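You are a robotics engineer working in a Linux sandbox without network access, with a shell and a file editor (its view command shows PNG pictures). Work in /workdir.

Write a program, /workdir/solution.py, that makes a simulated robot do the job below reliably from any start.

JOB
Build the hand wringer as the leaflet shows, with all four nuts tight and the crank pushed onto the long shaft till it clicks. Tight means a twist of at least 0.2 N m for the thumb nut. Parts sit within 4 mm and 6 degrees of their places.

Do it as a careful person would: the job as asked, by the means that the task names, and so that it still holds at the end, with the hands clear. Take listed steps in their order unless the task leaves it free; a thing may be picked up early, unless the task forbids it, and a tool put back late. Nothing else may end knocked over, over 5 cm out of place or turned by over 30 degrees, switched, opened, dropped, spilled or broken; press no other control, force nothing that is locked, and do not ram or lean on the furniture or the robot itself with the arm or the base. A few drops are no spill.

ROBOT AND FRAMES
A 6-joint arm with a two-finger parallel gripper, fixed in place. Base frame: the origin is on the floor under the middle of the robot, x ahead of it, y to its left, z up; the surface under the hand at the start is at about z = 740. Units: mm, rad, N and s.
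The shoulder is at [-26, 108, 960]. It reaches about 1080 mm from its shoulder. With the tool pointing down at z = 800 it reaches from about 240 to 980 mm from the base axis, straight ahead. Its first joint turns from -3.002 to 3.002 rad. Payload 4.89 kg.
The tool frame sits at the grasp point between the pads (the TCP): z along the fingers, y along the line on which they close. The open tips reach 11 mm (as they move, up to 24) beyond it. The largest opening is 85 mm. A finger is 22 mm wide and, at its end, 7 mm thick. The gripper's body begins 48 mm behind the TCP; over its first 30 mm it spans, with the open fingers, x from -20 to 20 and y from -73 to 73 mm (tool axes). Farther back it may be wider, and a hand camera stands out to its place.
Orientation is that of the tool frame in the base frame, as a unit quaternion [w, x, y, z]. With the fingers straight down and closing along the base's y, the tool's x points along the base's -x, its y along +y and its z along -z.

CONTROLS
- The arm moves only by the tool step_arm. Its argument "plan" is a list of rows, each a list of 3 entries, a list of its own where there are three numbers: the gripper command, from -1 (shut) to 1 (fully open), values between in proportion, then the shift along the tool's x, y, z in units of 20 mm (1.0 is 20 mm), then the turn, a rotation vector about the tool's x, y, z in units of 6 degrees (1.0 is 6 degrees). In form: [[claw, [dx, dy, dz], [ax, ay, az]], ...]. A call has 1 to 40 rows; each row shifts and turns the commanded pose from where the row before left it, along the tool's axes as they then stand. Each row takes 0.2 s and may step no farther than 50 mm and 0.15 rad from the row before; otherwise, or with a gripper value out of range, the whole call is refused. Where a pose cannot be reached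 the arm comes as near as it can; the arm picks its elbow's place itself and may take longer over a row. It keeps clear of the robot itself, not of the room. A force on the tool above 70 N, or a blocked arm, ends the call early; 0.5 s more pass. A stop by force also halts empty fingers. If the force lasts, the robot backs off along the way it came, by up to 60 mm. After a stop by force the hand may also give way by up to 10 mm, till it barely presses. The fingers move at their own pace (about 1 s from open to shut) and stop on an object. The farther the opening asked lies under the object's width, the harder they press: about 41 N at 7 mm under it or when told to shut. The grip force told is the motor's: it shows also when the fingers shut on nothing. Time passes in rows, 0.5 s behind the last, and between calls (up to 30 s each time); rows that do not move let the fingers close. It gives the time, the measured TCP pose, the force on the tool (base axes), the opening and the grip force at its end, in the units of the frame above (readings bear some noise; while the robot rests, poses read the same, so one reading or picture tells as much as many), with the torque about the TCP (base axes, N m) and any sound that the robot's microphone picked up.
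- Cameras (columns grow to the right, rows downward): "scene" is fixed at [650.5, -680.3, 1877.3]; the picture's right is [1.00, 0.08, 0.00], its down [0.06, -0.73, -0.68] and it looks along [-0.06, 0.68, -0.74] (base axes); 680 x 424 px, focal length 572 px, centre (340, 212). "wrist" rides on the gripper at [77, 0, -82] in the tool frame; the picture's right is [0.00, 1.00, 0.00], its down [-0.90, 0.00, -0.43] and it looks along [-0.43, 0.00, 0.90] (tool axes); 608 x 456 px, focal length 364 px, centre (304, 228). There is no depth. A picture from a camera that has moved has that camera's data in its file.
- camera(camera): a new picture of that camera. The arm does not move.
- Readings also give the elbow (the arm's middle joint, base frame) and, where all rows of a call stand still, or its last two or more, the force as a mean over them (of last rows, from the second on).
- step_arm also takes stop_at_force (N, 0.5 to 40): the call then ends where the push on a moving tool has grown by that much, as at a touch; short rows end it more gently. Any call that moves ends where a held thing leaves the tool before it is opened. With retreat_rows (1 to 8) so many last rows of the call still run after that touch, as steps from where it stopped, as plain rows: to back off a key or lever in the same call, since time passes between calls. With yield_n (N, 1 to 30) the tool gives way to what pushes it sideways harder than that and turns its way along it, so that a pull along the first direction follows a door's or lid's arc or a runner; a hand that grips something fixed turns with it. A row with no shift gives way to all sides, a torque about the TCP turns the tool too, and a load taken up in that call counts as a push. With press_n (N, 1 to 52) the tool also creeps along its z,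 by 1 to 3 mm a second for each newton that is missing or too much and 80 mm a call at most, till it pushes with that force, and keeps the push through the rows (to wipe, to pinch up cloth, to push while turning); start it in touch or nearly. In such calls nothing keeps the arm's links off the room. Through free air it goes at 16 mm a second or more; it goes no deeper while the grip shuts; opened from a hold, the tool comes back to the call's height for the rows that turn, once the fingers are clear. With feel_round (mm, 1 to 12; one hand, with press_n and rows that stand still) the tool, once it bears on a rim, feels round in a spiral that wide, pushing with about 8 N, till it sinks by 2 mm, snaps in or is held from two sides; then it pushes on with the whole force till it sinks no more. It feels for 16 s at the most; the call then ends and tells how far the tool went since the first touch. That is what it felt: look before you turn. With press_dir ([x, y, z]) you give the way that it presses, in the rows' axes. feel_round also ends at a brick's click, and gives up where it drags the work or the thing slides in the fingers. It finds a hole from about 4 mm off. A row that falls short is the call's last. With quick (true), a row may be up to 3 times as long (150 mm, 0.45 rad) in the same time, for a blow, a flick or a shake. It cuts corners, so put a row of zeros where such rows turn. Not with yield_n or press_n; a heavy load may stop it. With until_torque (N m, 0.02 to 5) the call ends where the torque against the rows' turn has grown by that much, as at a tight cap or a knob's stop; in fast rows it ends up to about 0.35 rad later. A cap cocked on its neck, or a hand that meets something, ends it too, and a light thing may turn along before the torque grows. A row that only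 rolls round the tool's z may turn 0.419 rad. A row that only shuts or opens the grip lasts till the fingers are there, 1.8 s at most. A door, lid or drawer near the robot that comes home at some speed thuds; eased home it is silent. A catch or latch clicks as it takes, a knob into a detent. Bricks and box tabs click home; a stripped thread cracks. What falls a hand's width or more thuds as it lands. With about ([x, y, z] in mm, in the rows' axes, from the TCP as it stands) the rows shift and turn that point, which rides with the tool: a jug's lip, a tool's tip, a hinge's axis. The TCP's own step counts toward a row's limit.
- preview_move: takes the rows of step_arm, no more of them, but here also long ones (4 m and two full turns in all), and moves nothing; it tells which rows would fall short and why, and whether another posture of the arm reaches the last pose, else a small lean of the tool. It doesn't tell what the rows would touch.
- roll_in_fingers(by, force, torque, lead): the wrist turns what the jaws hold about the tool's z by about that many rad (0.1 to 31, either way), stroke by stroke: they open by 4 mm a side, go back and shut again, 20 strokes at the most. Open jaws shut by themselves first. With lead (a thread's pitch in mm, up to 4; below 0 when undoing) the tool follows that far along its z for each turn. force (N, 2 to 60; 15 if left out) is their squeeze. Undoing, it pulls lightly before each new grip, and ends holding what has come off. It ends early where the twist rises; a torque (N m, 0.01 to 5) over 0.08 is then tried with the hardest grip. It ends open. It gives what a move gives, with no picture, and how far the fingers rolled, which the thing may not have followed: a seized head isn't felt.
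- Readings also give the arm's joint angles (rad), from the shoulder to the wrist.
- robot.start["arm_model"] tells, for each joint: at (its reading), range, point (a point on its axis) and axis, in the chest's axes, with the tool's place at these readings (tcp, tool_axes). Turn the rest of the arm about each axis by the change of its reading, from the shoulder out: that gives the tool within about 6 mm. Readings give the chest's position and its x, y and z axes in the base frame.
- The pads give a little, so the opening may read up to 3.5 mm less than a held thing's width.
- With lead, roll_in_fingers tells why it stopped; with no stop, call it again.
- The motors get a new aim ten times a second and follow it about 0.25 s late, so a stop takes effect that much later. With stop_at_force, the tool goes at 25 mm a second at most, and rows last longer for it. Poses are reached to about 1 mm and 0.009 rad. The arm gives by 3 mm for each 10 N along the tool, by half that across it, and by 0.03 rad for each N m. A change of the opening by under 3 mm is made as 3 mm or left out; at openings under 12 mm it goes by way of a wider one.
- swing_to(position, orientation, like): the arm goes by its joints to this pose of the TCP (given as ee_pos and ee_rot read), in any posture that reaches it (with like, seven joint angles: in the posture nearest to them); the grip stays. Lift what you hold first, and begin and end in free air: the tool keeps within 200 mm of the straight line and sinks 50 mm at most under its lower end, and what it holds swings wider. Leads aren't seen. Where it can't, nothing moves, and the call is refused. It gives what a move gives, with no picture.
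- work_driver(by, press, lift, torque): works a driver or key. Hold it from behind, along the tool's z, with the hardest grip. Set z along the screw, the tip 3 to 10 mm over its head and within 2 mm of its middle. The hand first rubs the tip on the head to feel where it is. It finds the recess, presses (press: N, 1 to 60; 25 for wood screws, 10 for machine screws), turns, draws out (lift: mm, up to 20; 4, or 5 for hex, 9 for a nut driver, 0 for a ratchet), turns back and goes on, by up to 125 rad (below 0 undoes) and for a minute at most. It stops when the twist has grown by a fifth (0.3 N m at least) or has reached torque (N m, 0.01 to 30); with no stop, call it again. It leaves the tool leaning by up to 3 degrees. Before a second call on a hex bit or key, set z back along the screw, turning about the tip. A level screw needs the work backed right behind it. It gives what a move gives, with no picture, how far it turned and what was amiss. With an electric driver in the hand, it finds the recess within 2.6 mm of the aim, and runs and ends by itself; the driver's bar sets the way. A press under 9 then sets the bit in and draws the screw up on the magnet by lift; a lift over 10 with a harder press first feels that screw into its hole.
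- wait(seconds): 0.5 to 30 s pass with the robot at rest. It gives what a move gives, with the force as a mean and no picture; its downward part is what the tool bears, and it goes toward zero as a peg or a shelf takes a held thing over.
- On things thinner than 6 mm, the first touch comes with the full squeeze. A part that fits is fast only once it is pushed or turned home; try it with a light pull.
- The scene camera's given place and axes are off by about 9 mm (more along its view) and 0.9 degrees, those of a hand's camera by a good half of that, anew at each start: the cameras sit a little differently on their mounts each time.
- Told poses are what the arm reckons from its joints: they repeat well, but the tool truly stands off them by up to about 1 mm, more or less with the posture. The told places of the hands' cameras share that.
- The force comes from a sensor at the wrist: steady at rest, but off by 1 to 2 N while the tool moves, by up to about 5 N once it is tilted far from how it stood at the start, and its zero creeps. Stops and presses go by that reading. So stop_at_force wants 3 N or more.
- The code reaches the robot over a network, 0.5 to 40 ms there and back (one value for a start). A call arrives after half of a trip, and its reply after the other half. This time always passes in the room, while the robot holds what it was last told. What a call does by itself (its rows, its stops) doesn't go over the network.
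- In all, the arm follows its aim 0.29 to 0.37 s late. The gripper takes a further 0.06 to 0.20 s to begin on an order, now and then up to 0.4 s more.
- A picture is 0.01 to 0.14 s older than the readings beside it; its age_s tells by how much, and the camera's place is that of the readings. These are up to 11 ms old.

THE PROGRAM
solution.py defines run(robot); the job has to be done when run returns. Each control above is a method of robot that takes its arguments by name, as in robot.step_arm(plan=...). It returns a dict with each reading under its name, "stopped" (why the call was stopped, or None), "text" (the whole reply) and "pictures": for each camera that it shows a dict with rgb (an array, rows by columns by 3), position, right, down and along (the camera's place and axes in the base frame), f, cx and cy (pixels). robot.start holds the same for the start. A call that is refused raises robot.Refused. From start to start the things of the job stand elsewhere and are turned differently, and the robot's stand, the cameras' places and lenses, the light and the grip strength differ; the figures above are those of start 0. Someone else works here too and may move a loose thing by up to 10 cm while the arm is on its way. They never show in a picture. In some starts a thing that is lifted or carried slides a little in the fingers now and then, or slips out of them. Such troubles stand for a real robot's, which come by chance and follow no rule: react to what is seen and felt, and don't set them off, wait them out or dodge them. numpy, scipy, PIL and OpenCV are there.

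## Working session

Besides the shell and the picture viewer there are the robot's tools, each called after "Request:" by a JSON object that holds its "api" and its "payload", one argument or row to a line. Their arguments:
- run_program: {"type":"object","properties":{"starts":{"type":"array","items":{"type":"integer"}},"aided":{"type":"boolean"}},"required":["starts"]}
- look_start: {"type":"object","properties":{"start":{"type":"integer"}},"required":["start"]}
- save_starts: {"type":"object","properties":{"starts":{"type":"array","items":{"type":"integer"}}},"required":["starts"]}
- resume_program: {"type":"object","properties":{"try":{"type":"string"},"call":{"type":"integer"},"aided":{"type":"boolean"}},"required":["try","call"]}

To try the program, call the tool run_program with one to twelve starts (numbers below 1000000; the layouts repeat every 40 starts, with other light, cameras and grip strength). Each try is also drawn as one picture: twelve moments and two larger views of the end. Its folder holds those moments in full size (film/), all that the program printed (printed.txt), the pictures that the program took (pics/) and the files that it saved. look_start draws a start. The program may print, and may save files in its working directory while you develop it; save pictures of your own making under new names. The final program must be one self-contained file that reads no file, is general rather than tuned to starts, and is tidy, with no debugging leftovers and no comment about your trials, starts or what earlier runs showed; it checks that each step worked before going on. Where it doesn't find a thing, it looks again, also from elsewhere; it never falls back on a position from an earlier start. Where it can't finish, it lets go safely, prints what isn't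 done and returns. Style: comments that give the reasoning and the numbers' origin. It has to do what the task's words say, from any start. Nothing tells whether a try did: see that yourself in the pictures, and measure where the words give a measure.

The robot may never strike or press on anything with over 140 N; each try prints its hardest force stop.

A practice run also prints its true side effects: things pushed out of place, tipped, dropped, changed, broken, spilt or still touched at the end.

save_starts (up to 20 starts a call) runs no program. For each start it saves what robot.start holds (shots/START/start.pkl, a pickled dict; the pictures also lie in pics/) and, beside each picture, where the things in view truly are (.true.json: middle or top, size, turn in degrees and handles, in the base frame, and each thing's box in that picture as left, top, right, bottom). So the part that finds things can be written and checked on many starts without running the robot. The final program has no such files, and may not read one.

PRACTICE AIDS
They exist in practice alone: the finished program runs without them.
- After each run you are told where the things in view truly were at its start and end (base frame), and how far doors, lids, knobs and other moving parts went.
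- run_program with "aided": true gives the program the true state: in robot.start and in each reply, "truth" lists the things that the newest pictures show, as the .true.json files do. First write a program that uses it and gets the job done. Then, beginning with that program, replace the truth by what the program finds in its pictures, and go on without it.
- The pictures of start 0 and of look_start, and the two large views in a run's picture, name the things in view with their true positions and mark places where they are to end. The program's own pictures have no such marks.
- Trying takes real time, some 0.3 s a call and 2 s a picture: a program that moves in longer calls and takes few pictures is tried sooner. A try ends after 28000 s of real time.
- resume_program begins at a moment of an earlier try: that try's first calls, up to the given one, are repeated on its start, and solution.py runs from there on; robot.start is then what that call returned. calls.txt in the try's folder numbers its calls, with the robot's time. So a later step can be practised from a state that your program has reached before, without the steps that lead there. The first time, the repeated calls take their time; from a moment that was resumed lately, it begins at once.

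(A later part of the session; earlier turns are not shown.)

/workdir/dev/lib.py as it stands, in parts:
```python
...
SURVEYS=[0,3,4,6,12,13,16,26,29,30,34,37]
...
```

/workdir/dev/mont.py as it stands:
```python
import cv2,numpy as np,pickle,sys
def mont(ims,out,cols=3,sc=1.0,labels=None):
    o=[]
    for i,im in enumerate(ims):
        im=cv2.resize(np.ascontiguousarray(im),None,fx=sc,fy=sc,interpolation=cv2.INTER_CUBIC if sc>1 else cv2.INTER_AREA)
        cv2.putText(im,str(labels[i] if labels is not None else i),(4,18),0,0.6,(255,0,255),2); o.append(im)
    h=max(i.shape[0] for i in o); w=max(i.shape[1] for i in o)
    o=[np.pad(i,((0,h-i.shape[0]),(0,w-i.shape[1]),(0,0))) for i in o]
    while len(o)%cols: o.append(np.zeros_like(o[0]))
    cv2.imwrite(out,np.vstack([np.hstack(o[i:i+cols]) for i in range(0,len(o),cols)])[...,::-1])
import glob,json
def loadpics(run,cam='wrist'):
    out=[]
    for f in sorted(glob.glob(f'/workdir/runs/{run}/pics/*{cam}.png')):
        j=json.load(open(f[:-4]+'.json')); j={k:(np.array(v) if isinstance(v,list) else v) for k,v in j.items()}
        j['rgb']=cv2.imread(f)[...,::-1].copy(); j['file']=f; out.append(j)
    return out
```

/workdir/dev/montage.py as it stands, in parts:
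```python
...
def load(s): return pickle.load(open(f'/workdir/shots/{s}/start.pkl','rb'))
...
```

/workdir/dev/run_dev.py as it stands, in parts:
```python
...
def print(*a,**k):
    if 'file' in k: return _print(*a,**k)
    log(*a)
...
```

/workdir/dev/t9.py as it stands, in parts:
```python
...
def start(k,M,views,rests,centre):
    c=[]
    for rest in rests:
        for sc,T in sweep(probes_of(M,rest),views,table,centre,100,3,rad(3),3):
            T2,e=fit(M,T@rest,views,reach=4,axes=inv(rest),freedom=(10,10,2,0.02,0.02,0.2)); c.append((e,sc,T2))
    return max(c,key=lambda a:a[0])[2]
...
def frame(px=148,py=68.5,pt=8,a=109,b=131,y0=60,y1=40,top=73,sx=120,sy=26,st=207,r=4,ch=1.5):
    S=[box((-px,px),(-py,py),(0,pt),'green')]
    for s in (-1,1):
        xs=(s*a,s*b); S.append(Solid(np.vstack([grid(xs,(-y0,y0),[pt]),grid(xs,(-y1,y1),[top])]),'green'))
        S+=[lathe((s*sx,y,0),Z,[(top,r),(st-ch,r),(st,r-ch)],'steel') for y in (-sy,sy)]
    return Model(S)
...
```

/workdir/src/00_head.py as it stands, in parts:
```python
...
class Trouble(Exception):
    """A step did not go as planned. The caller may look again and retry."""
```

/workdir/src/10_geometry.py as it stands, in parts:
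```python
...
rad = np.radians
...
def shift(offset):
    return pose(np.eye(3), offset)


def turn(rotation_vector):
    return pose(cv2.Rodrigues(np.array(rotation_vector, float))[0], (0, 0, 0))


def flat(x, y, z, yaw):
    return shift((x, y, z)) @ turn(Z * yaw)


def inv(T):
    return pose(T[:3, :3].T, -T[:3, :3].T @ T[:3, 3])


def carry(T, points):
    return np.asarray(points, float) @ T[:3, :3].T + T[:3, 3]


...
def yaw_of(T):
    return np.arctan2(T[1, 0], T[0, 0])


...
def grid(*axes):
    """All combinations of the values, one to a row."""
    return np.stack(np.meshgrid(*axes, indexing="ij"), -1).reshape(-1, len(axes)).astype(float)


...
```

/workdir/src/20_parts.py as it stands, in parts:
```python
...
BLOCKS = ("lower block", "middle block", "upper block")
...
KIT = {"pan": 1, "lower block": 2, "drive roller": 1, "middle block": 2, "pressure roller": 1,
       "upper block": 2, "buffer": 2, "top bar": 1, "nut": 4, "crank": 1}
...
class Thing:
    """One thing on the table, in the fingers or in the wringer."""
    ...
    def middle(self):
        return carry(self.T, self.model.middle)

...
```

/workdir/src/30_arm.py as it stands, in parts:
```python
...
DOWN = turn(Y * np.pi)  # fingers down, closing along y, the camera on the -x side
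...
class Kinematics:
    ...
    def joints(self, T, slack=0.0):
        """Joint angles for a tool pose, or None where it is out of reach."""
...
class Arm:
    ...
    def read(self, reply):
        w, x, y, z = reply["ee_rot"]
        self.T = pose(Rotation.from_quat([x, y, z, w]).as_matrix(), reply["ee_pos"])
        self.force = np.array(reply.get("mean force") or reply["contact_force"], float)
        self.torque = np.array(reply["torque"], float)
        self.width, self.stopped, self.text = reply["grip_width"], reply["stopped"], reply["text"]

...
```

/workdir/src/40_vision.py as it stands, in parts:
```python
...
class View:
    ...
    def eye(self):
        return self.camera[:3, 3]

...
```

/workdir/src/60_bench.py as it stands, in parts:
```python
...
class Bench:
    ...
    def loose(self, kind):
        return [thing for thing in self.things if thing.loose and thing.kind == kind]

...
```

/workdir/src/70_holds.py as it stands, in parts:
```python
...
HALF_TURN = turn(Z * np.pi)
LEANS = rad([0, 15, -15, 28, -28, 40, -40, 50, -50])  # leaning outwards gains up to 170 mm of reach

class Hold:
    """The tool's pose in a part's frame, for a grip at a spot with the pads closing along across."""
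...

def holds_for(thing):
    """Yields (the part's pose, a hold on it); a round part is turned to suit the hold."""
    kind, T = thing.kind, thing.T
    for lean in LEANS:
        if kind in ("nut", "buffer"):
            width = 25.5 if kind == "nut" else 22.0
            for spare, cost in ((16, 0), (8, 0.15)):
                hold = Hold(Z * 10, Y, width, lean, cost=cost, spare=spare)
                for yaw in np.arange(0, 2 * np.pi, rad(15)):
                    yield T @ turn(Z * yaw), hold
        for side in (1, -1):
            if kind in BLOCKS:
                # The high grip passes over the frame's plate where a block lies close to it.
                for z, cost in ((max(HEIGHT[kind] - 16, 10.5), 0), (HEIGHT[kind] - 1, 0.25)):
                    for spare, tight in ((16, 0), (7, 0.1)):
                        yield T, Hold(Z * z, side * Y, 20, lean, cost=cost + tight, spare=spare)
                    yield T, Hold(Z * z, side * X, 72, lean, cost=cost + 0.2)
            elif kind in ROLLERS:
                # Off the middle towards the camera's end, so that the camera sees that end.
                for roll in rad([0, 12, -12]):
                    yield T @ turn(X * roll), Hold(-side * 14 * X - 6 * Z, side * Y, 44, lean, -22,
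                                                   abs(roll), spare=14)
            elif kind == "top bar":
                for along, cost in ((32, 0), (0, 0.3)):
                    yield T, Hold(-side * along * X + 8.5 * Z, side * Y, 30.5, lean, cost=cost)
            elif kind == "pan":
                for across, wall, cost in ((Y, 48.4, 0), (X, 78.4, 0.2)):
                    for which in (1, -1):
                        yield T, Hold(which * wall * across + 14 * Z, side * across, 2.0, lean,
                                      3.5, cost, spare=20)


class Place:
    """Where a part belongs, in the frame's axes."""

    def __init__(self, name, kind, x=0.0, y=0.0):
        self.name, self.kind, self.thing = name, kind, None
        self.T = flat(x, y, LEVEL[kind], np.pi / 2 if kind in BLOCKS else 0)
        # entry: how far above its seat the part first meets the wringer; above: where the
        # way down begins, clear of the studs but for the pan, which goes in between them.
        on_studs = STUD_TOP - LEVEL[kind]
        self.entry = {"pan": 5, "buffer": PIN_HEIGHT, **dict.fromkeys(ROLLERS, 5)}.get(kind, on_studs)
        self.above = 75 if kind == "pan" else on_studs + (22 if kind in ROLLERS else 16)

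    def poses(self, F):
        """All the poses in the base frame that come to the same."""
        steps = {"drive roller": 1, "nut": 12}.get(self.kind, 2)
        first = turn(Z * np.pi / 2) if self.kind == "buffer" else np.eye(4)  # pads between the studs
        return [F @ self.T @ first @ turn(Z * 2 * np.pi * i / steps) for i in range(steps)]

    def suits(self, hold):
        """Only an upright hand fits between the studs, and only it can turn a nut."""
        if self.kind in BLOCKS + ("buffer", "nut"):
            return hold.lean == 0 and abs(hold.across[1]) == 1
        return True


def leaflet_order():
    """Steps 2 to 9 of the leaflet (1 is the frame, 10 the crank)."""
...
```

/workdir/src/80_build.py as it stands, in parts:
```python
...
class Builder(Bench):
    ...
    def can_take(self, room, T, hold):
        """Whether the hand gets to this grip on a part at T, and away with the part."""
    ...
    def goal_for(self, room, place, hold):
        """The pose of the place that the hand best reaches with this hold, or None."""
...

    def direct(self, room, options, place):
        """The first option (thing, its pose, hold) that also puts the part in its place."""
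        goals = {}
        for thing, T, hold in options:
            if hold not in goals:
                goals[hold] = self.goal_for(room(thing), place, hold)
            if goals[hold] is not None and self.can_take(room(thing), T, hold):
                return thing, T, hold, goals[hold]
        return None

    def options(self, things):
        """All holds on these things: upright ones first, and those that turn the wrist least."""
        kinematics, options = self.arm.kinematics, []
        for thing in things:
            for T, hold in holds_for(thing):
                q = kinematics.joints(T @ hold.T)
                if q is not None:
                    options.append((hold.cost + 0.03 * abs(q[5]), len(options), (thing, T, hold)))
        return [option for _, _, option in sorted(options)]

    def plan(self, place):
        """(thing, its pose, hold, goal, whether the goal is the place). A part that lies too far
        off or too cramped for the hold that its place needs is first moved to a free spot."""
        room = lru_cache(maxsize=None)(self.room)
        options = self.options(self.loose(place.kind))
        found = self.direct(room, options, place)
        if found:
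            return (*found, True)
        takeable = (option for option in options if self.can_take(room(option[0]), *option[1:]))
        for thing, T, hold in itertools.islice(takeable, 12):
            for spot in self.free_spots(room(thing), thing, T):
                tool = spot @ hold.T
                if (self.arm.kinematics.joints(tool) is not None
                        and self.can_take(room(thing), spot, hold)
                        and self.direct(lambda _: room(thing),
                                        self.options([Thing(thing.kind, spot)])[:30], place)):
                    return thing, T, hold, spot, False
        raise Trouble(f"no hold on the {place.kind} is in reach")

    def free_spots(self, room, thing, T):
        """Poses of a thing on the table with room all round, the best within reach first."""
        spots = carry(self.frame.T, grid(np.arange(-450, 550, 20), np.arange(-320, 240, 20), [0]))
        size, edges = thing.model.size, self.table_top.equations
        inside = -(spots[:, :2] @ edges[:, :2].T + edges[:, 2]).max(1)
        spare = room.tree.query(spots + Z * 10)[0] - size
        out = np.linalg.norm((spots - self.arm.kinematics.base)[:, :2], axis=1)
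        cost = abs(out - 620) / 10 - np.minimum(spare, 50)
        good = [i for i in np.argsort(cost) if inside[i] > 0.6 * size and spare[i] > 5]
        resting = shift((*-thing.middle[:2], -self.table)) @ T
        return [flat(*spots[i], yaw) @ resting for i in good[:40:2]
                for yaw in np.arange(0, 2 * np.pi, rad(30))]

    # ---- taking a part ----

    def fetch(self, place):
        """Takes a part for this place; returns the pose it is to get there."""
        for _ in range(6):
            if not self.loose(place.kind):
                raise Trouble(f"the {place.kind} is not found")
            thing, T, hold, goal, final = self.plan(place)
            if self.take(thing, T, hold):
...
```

```bash
cat /tmp/bash_jobs.1000/0c8d2efbc678/stdout /tmp/bash_jobs.1000/0c8d2efbc678/stderr; ls -la /workdir/dev/stock*
```

```text
1686 solution.py
-rw-r--r-- 1 agent agent 3714 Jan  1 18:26 /workdir/dev/stock0.pkl
-rw-r--r-- 1 agent agent 3714 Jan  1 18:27 /workdir/dev/stock12.pkl
-rw-r--r-- 1 agent agent 3714 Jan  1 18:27 /workdir/dev/stock13.pkl
-rw-r--r-- 1 agent agent 3714 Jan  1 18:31 /workdir/dev/stock16.pkl
-rw-r--r-- 1 agent agent 3714 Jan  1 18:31 /workdir/dev/stock26.pkl
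-rw-r--r-- 1 agent agent 3714 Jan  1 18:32 /workdir/dev/stock29.pkl
-rw-r--r-- 1 agent agent 3714 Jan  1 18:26 /workdir/dev/stock3.pkl
-rw-r--r-- 1 agent agent 3714 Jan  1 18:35 /workdir/dev/stock30.pkl
-rw-r--r-- 1 agent agent 3714 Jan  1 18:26 /workdir/dev/stock4.pkl
-rw-r--r-- 1 agent agent 3714 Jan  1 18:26 /workdir/dev/stock6.pkl
```

```bash
kill -- -$(cat /tmp/bash_jobs.1000/0c8d2efbc678/pid); cd /workdir && python - <<'EOF'
def rep(a,b):
    global s
    assert a in s,a
    s=s.replace(a,b)
s=open('src/70_holds.py').read()
rep('''def holds_for(thing):
    """Yields (the part's pose, a hold on it); a round part is turned to suit the hold."""
    kind, T = thing.kind, thing.T
''','''def holds_on(kind):
    """Yields (a turn of the part that leaves its shape as it is, a hold on the part so turned)."""
    same = np.eye(4)
''')
rep("yield T @ turn(Z * yaw), hold","yield turn(Z * yaw), hold")
rep("yield T @ turn(X * roll), Hold(-side * 14 * X - 6 * Z, side * Y, 44, lean, -22,\n                                                   abs(roll), spare=14)","yield turn(X * roll), Hold(-side * 14 * X - 6 * Z, side * Y, 44, lean, -22,\n                                               abs(roll), spare=14)")
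s=s.replace("yield T, Hold","yield same, Hold")
rep("\n\nclass Place:","\n\nHOLDS = {kind: list(holds_on(kind)) for kind in KIT}\n\n\nclass Place:")
open('src/70_holds.py','w').write(s)
s=open('src/80_build.py').read()
i=s.index("    def direct("); j=s.index("    def free_spots")
s=s[:i]+'''    def options(self, things):
        """(thing, its pose, hold) for all holds in reach: upright ones first, and those that
        turn the wrist least."""
        kinematics, options = self.arm.kinematics, []
        for thing in things:
            for turned, hold in HOLDS[thing.kind]:
                q = kinematics.joints(thing.T @ turned @ hold.T)
                if q is not None:
                    options.append((hold.cost + 0.03 * abs(q[5]), (thing, thing.T @ turned, hold)))
        return [option for _, option in sorted(options, key=lambda option: option[0])]

    def plan(self, place):
        """(thing, its pose, hold, goal, whether the goal is the place). A part that lies too far
        off or too cramped for the hold that its place needs is first moved to a free spot."""
        room = lru_cache(maxsize=None)(self.room)
        goal = lru_cache(maxsize=None)(lambda thing, hold: self.goal_for(room(thing), place, hold))
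        options = self.options(self.loose(place.kind))
        for thing, T, hold in options:
            if goal(thing, hold) is not None and self.can_take(room(thing), T, hold):
                return thing, T, hold, goal(thing, hold), True
        takeable = (option for option in options if self.can_take(room(option[0]), *option[1:]))
        for thing, T, hold in itertools.islice(takeable, 8):
            if all(goal(thing, other) is None for _, other in HOLDS[thing.kind]):
                break
            for spot in self.free_spots(room(thing), thing, T):
                if self.can_take(room(thing), spot, hold) and any(
                        goal(thing, other) is not None and other.cost < 0.6
                        and self.can_take(room(thing), spot @ turned, other)
                        for turned, other in HOLDS[thing.kind]):
                    return thing, T, hold, spot, False
        raise Trouble(f"no hold on the {place.kind} is in reach")

'''+s[j:]
open('src/80_build.py','w').write(s)
EOF
cd dev && time timeout 500 python -u t11.py
```

```text
0 True [] [26.82  0.02] [(array([-407.,  214.]), -10)] [np.float64(1.0)] 7.0
     pan 0 | low 0 | low 0 | dri 0 | mid 0 | mid -15>0 | pre 0 | upp 0 | upp -15>0 | buf 0 | buf 0 | top 0 | nut 0 | nut 0 | nut 0 | nut 0
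3 True [] [18.92  0.05] [(array([-278.,  228.]), 9)] [np.float64(1.0)] 5.0
     pan -40>15 | low 0 | low 0 | dri 0 | mid 0 | mid 0 | pre 0 | upp 0 | upp 0 | buf 0 | buf 0 | top 0 | nut 0 | nut 0 | nut 0 | nut -15>0
4 True [] [17.01  0.05] [(array([-185.,  249.]), 1)] [np.float64(1.0)] 4.9
     pan 0 | low 0 | low 0 | dri 0 | mid 0 | mid 0 | pre 0 | upp 0 | upp 0 | buf 0 | buf 0 | top 0 | nut 0 | nut 0 | nut 0 | nut 0
6 True [] [13.66  0.03] [(array([-334.,  218.]), -3)] [np.float64(1.0)] 4.9
     pan 15 | low 0 | low 0 | dri 0 | mid 0 | mid 0 | pre 0 | upp 0 | upp 0 | buf 0 | buf 0 | top FAIL | nut 0 | nut 0 | nut 0 | nut 0
12 True [] [17.55  0.02] [(array([-339.,  222.]), 5)] [np.float64(1.0)] 4.8
     pan 0 | low 0 | low 0 | dri 0 | mid 0 | mid 0 | pre 0 | upp 0 | upp FAIL | buf 0 | buf -28>0 | top 0 | nut 0 | nut 0 | nut 0 | nut 0
13 True [] [19.96  0.02] [(array([-295.,  206.]), -17)] [np.float64(1.0)] 5.3
     pan -40x>15 | low 0 | low 0 | dri 0 | mid 0 | mid 0 | pre 0 | upp 0 | upp 0 | buf 0 | buf FAIL | top 0 | nut 0 | nut 0 | nut FAIL | nut 0
16 True [] [6.88 0.02] [(array([-226.,  199.]), -13)] [np.float64(1.0)] 5.1
     pan 0x>15 | low 0 | low 0 | dri 0 | mid 0 | mid 0 | pre 0 | upp 0 | upp FAIL | buf 0 | buf 0 | top 0 | nut 0 | nut 0 | nut 0 | nut -15>0
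26 True [] [6.   0.02] [(array([-247.,  199.]), -9)] [np.float64(1.0)] 5.2
     pan -40x>0 | low 0 | low 0 | dri 0 | mid 0 | mid 0 | pre 0 | upp 0 | upp 0 | buf 0 | buf -15>0 | top 0 | nut 0 | nut 0 | nut -15>0 | nut FAIL
29 True [] [23.22  0.02] [(array([-196.,  223.]), 4)] [np.float64(1.0)] 5.0
     pan -28x>15 | low 0 | low 0 | dri 0 | mid 0 | mid FAIL | pre 0 | upp 0 | upp FAIL | buf 0 | buf 0 | top 0 | nut 0 | nut 0 | nut FAIL | nut 0
30 True [] [41.98  0.05] [(array([-316.,  182.]), -16)] [np.float64(1.0)] 5.2
     pan -28x>15 | low 0 | low 0 | dri 0 | mid 0 | mid FAIL | pre 0 | upp 0 | upp 0 | buf 0 | buf 0 | top 0 | nut 0 | nut 0 | nut FAIL | nut 0
34 True [] [30.23  0.03] [(array([-301.,  215.]), -10)] [np.float64(1.0)] 5.2
     pan 0 | low 0 | low 0 | dri 0 | mid 0 | mid 0 | pre 0 | upp 0 | upp 0 | buf 0 | buf 0 | top 0 | nut 0 | nut 0 | nut 0 | nut 0
37 False [] [40.77  0.02] [] [np.float64(1.0)] 5.2
     pan FAIL | low 0 | low FAIL | dri 0 | mid 0 | mid FAIL | pre 0 | upp 0 | upp FAIL | buf 0 | buf FAIL | top 0 | nut 0 | nut 0 | nut FAIL | nut 0
real	1m20.566s
user	1m29.436s
sys	0m0.332s
```

```bash
cd /workdir/dev && cat > t12.py <<'EOF'
from lib import *
class R: pass
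def bench(s):
    r=R(); r.start=pickle.load(open(f'/workdir/shots/{s}/start.pkl','rb')); b=Builder(r)
    th,b.table=pickle.load(open(f'stock{s}.pkl','rb')); b.things=[Thing(k,T) for k,T in th]; b.frame=[t for t in b.things if t.kind=='frame'][0]; b.floor=None
    b.table_top=ConvexHull(np.vstack([carry(x.T,x.model.corners)[:,:2] for x in b.things if x.kind!='leaflet'])); return b
if __name__=='__main__':
  for s in SURVEYS:
    b=bench(s); K=b.arm.kinematics
    studs=carry(b.frame.T,grid((-120,120),(-26,26),[0]))
    def reach(z):
        return max(d for d in np.arange(600,1000,2.) if K.joints(shift((K.base[0]+d,K.base[1],740+z))@DOWN) is not None)
    print(s,K.base,round(K.upper),round(K.fore),round(K.tool),round(K.wrist),np.linalg.norm((studs-K.base)[:,:2],axis=1).round(),[reach(z) for z in (20,220,240,260,280)],carry(inv(b.frame.T),K.base).round())
  print(K.limits)
EOF
python t12.py
```

```text
0 [ 59.9   0.  960. ] 425 392 242 100 [669. 721. 723. 771.] [np.float64(922.0), np.float64(886.0), np.float64(880.0), np.float64(874.0), np.float64(866.0)] [-157. -694.  221.]
3 [ 60.1  -0.2 959.9] 425 392 242 100 [717. 769. 752. 801.] [np.float64(922.0), np.float64(886.0), np.float64(880.0), np.float64(874.0), np.float64(866.0)] [-107. -743.  220.]
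4 [ 60.   0. 960.] 425 392 242 100 [698. 744. 623. 674.] [np.float64(922.0), np.float64(886.0), np.float64(880.0), np.float64(874.0), np.float64(866.0)] [ 207. -643.  220.]
6 [ 60.    0.  960.2] 425 392 242 100 [550. 598. 686. 725.] [np.float64(922.0), np.float64(886.0), np.float64(880.0), np.float64(874.0), np.float64(866.0)] [-350. -526.  220.]
12 [ 60.1   0.  960.1] 425 392 242 100 [720. 771. 738. 789.] [np.float64(922.0), np.float64(886.0), np.float64(880.0), np.float64(874.0), np.float64(866.0)] [ -57. -743.  220.]
13 [ 59.9  -0.2 960. ] 425 392 242 100 [824. 876. 826. 877.] [np.float64(922.0), np.float64(886.0), np.float64(880.0), np.float64(874.0), np.float64(866.0)] [  -7. -842.  220.]
16 [ 60.    0.  960.1] 425 392 242 100 [766. 818. 799. 849.] [np.float64(922.0), np.float64(886.0), np.float64(880.0), np.float64(874.0), np.float64(866.0)] [-108. -792.  221.]
26 [ 60.1  -0.2 960. ] 425 392 242 100 [767. 819. 800. 850.] [np.float64(922.0), np.float64(886.0), np.float64(880.0), np.float64(874.0), np.float64(866.0)] [-108. -793.  221.]
29 [ 60.1   0.1 959.9] 425 392 242 100 [816. 868. 847. 898.] [np.float64(922.0), np.float64(886.0), np.float64(880.0), np.float64(874.0), np.float64(866.0)] [-108. -842.  221.]
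30 [ 60.1  -0.2 960. ] 425 392 242 100 [816. 868. 847. 897.] [np.float64(922.0), np.float64(886.0), np.float64(880.0), np.float64(874.0), np.float64(866.0)] [-107. -842.  220.]
34 [ 59.9   0.1 960. ] 425 392 242 100 [750. 799. 700. 752.] [np.float64(922.0), np.float64(886.0), np.float64(880.0), np.float64(874.0), np.float64(866.0)] [ 151. -725.  220.]
37 [ 60.   -0.1 960. ] 425 392 242 100 [818. 870. 863. 912.] [np.float64(922.0), np.float64(886.0), np.float64(880.0), np.float64(874.0), np.float64(866.0)] [-157. -843.  220.]
[[-2.87  2.87]
 [-1.56  1.85]
 [ 0.16  2.6 ]
 [-1.05  4.66]
 [ 0.4   2.74]
 [-2.95  2.95]]
```

```bash
cd /workdir && python - <<'EOF'
def rep(a,b):
    global s
    assert a in s,a
    s=s.replace(a,b)
s=open('src/70_holds.py').read()
rep("LEANS = rad([0, 15, -15, 28, -28, 40, -40, 50, -50])  # leaning outwards gains up to 170 mm of reach",
    "# Leaning outwards gains some 4 mm of reach for each degree.\nLEANS = rad([0] + [sign * angle for angle in (6, 12, 20, 30, 40, 50, 60) for sign in (1, -1)])")
rep('''                    for spare, tight in ((16, 0), (7, 0.1)):
                        yield same, Hold(Z * z, side * Y, 20, lean, cost=cost + tight, spare=spare)
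                    yield same, Hold(Z * z, side * X, 72, lean, cost=cost + 0.2)
''','''                    # A leaning hand grips off the middle, so that its palm stays between the studs.
                    along = -side * np.clip(75 * np.tan(lean), -14, 14)
                    for spare, tight in ((16, 0), (7, 0.1)):
                        yield same, Hold(X * along + Z * z, side * Y, 20, lean, cost=cost + tight,
                                         spare=spare)
                    for along in (-27, 27):
                        yield same, Hold(X * along + Z * z, side * Y, 20, lean, cost=cost + 0.4, spare=9)
                    yield same, Hold(Z * z, side * X, 72, lean, cost=cost + 0.2)
''')
rep("for roll in rad([0, 12, -12]):","for roll in rad([0, 10, -10, 20, -20]):")
rep("for along, cost in ((32, 0), (0, 0.3)):","for along, cost in ((32, 0), (0, 0.3), (-32, 0.6), (60, 0.7), (-60, 0.9)):")
rep('''        """Only an upright hand fits between the studs, and only it can turn a nut."""
        if self.kind in BLOCKS + ("buffer", "nut"):
            return hold.lean == 0 and abs(hold.across[1]) == 1
        return True''','''        """Only a nearly upright hand over a block's middle fits between the studs."""
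        if self.kind in BLOCKS:
            palm = carry(hold.T, -Z * 63)
            return abs(hold.lean) < rad(13) and abs(hold.across[1]) == 1 and abs(palm[0]) < 4
        return self.kind not in ("buffer", "nut") or abs(hold.lean) < rad(21)''')
open('src/70_holds.py','w').write(s)
s=open('src/80_build.py').read()
i=s.index("    def free_spots"); j=s.index("    # ---- taking")
s=s[:i]+'''    def free_spots(self, room, thing, T):
        """Yields poses of a thing on the table with room all round, the roomiest in reach first."""
        spots = carry(self.frame.T, grid(np.arange(-450, 550, 25), np.arange(-320, 240, 25), [0]))
        edges = self.table_top.equations

        def inside(points):
            return -(points[:, :2] @ edges[:, :2].T + edges[:, 2]).max(1)

        spare = np.minimum(room.tree.query(spots + Z * 10)[0], inside(spots) + 40)
        out = np.linalg.norm((spots - self.arm.kinematics.base)[:, :2], axis=1)
        cost = np.maximum(abs(out - 620) - 120, 0) / 4 - np.minimum(spare, thing.model.size + 70)
        resting = shift((*-thing.middle[:2], -self.table)) @ T
        for i in np.argsort(cost)[:60]:
            for yaw in np.arange(0, 2 * np.pi, rad(30)):
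                spot = flat(*spots[i], yaw) @ resting
                skin = carry(spot, thing.model.skin[0][::5])
                if inside(skin).min() > 0 and room.tree.query(skin, distance_upper_bound=20)[0].min() > 15:
                    yield spot

'''+s[j:]
open('src/80_build.py','w').write(s)
EOF
cd dev && cat > t13.py <<'EOF'
from t12 import *
for s in [int(a) for a in sys.argv[1:]] or SURVEYS:
    b=bench(s); out=[]
    for p in leaflet_order():
        t=time.time()
        try:
            th,T,h,g,fin=b.plan(p); o=f'{p.kind[:3]} {np.degrees(h.lean):.0f}'+('x' if abs(h.across[0]) else '')
            if not fin:
                th.T=g; th,T,h,g,fin=b.plan(p); o+=f'>{np.degrees(h.lean):.0f}{"" if fin else "!!"}'
            th.T=g; th.loose=False; out.append(o+(f'({time.time()-t:.0f}s)' if time.time()-t>2 else ''))
        except Trouble as e:
            th=b.loose(p.kind)[0]; room=b.room(th); op=b.options([th])
            out.append(f'{p.kind[:3]} FAIL[take {sum(b.can_take(room,T,h) for _,T,h in op)}/{len(op)} goal {sum(b.goal_for(room,p,h) is not None for h in set(h for _,h in HOLDS[p.kind]))} at {(inv(b.frame.T)@th.T)[:2,3].round()} {np.degrees(yaw_of(inv(b.frame.T)@th.T)):.0f}]')
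    print(s,' | '.join(out))
EOF
time timeout 550 python -u t13.py
```

```text
0 pan 0 | low 0 | low 0 | dri 0 | mid 0 | mid -6 | pre 0 | upp 0 | upp -12 | buf 0 | buf 0 | top 0 | nut 0 | nut 0 | nut 0 | nut 0
3 pan -20x>-6 | low 0 | low 0 | dri 0 | mid 0 | mid 0 | pre 0 | upp -12 | upp 0 | buf 0 | buf 0 | top 0 | nut 0 | nut 0 | nut 0 | nut -12
4 pan 0 | low 0 | low 0 | dri 0 | mid 0 | mid 0 | pre 0 | upp 12 | upp 0 | buf 0 | buf 0 | top 0 | nut 0 | nut 0 | nut 0 | nut 0
6 pan -6 | low 0 | low 0 | dri 0 | mid 0 | mid 0 | pre 0 | upp 12 | upp 0 | buf 0 | buf 0 | top 0 | nut 0 | nut 0 | nut 0 | nut 0
12 pan 0 | low 0 | low 0 | dri 0 | mid 0 | mid 0 | pre 0 | upp -12 | upp -20>0 | buf 0 | buf -30>0 | top 0 | nut 0 | nut 0 | nut 0 | nut 0
13 pan -40x>12 | low 0 | low 0 | dri 0 | mid 0 | mid 0 | pre 0 | upp -12 | upp 0 | buf 0 | buf FAIL[take 0/106 goal 14 at [ 47. 158.] 60] | top 0 | nut 0 | nut 0 | nut 6 | nut 0
16 pan 0x>12 | low 0 | low 0 | dri 0 | mid 0 | mid 0 | pre 0 | upp 0 | upp FAIL[take 0/68 goal 28 at [ 62. 193.] 101] | buf 0 | buf 0 | top 0 | nut 0 | nut 0 | nut 0 | nut -12
26 pan -40x>-6 | low 0 | low 0 | dri 0 | mid 0 | mid 0 | pre 0 | upp 0 | upp 12 | buf 0 | buf -6 | top 0 | nut 0 | nut 0 | nut -6 | nut -6
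29 pan -30x>20 | low 0 | low 0 | dri 0 | mid 0 | mid 6 | pre 0 | upp 0 | upp FAIL[take 0/84 goal 20 at [ 70. 118.] -43] | buf 0 | buf 0 | top 0 | nut 0 | nut 0 | nut 6 | nut 0
30 pan -20x>-6 | low 0 | low 0 | dri 0 | mid 0 | mid 50>6 | pre 0 | upp -12 | upp 0 | buf 0 | buf 0 | top 0 | nut 0 | nut 0 | nut 6 | nut 0
34 pan 0 | low 0 | low 0 | dri 0 | mid 0 | mid 0 | pre 0 | upp 0 | upp 12 | buf 0 | buf 0 | top 0 | nut 0 | nut 0 | nut 0 | nut 0
37 pan FAIL[take 6/14 goal 20 at [245. 132.] 25] | low 0 | low 6 | dri 0 | mid 0 | mid 6 | pre 0 | upp 0 | upp 6 | buf 0 | buf 6 | top 0 | nut 0 | nut 0 | nut -12 | nut -6
real	0m28.347s
user	0m28.858s
sys	0m0.068s
```

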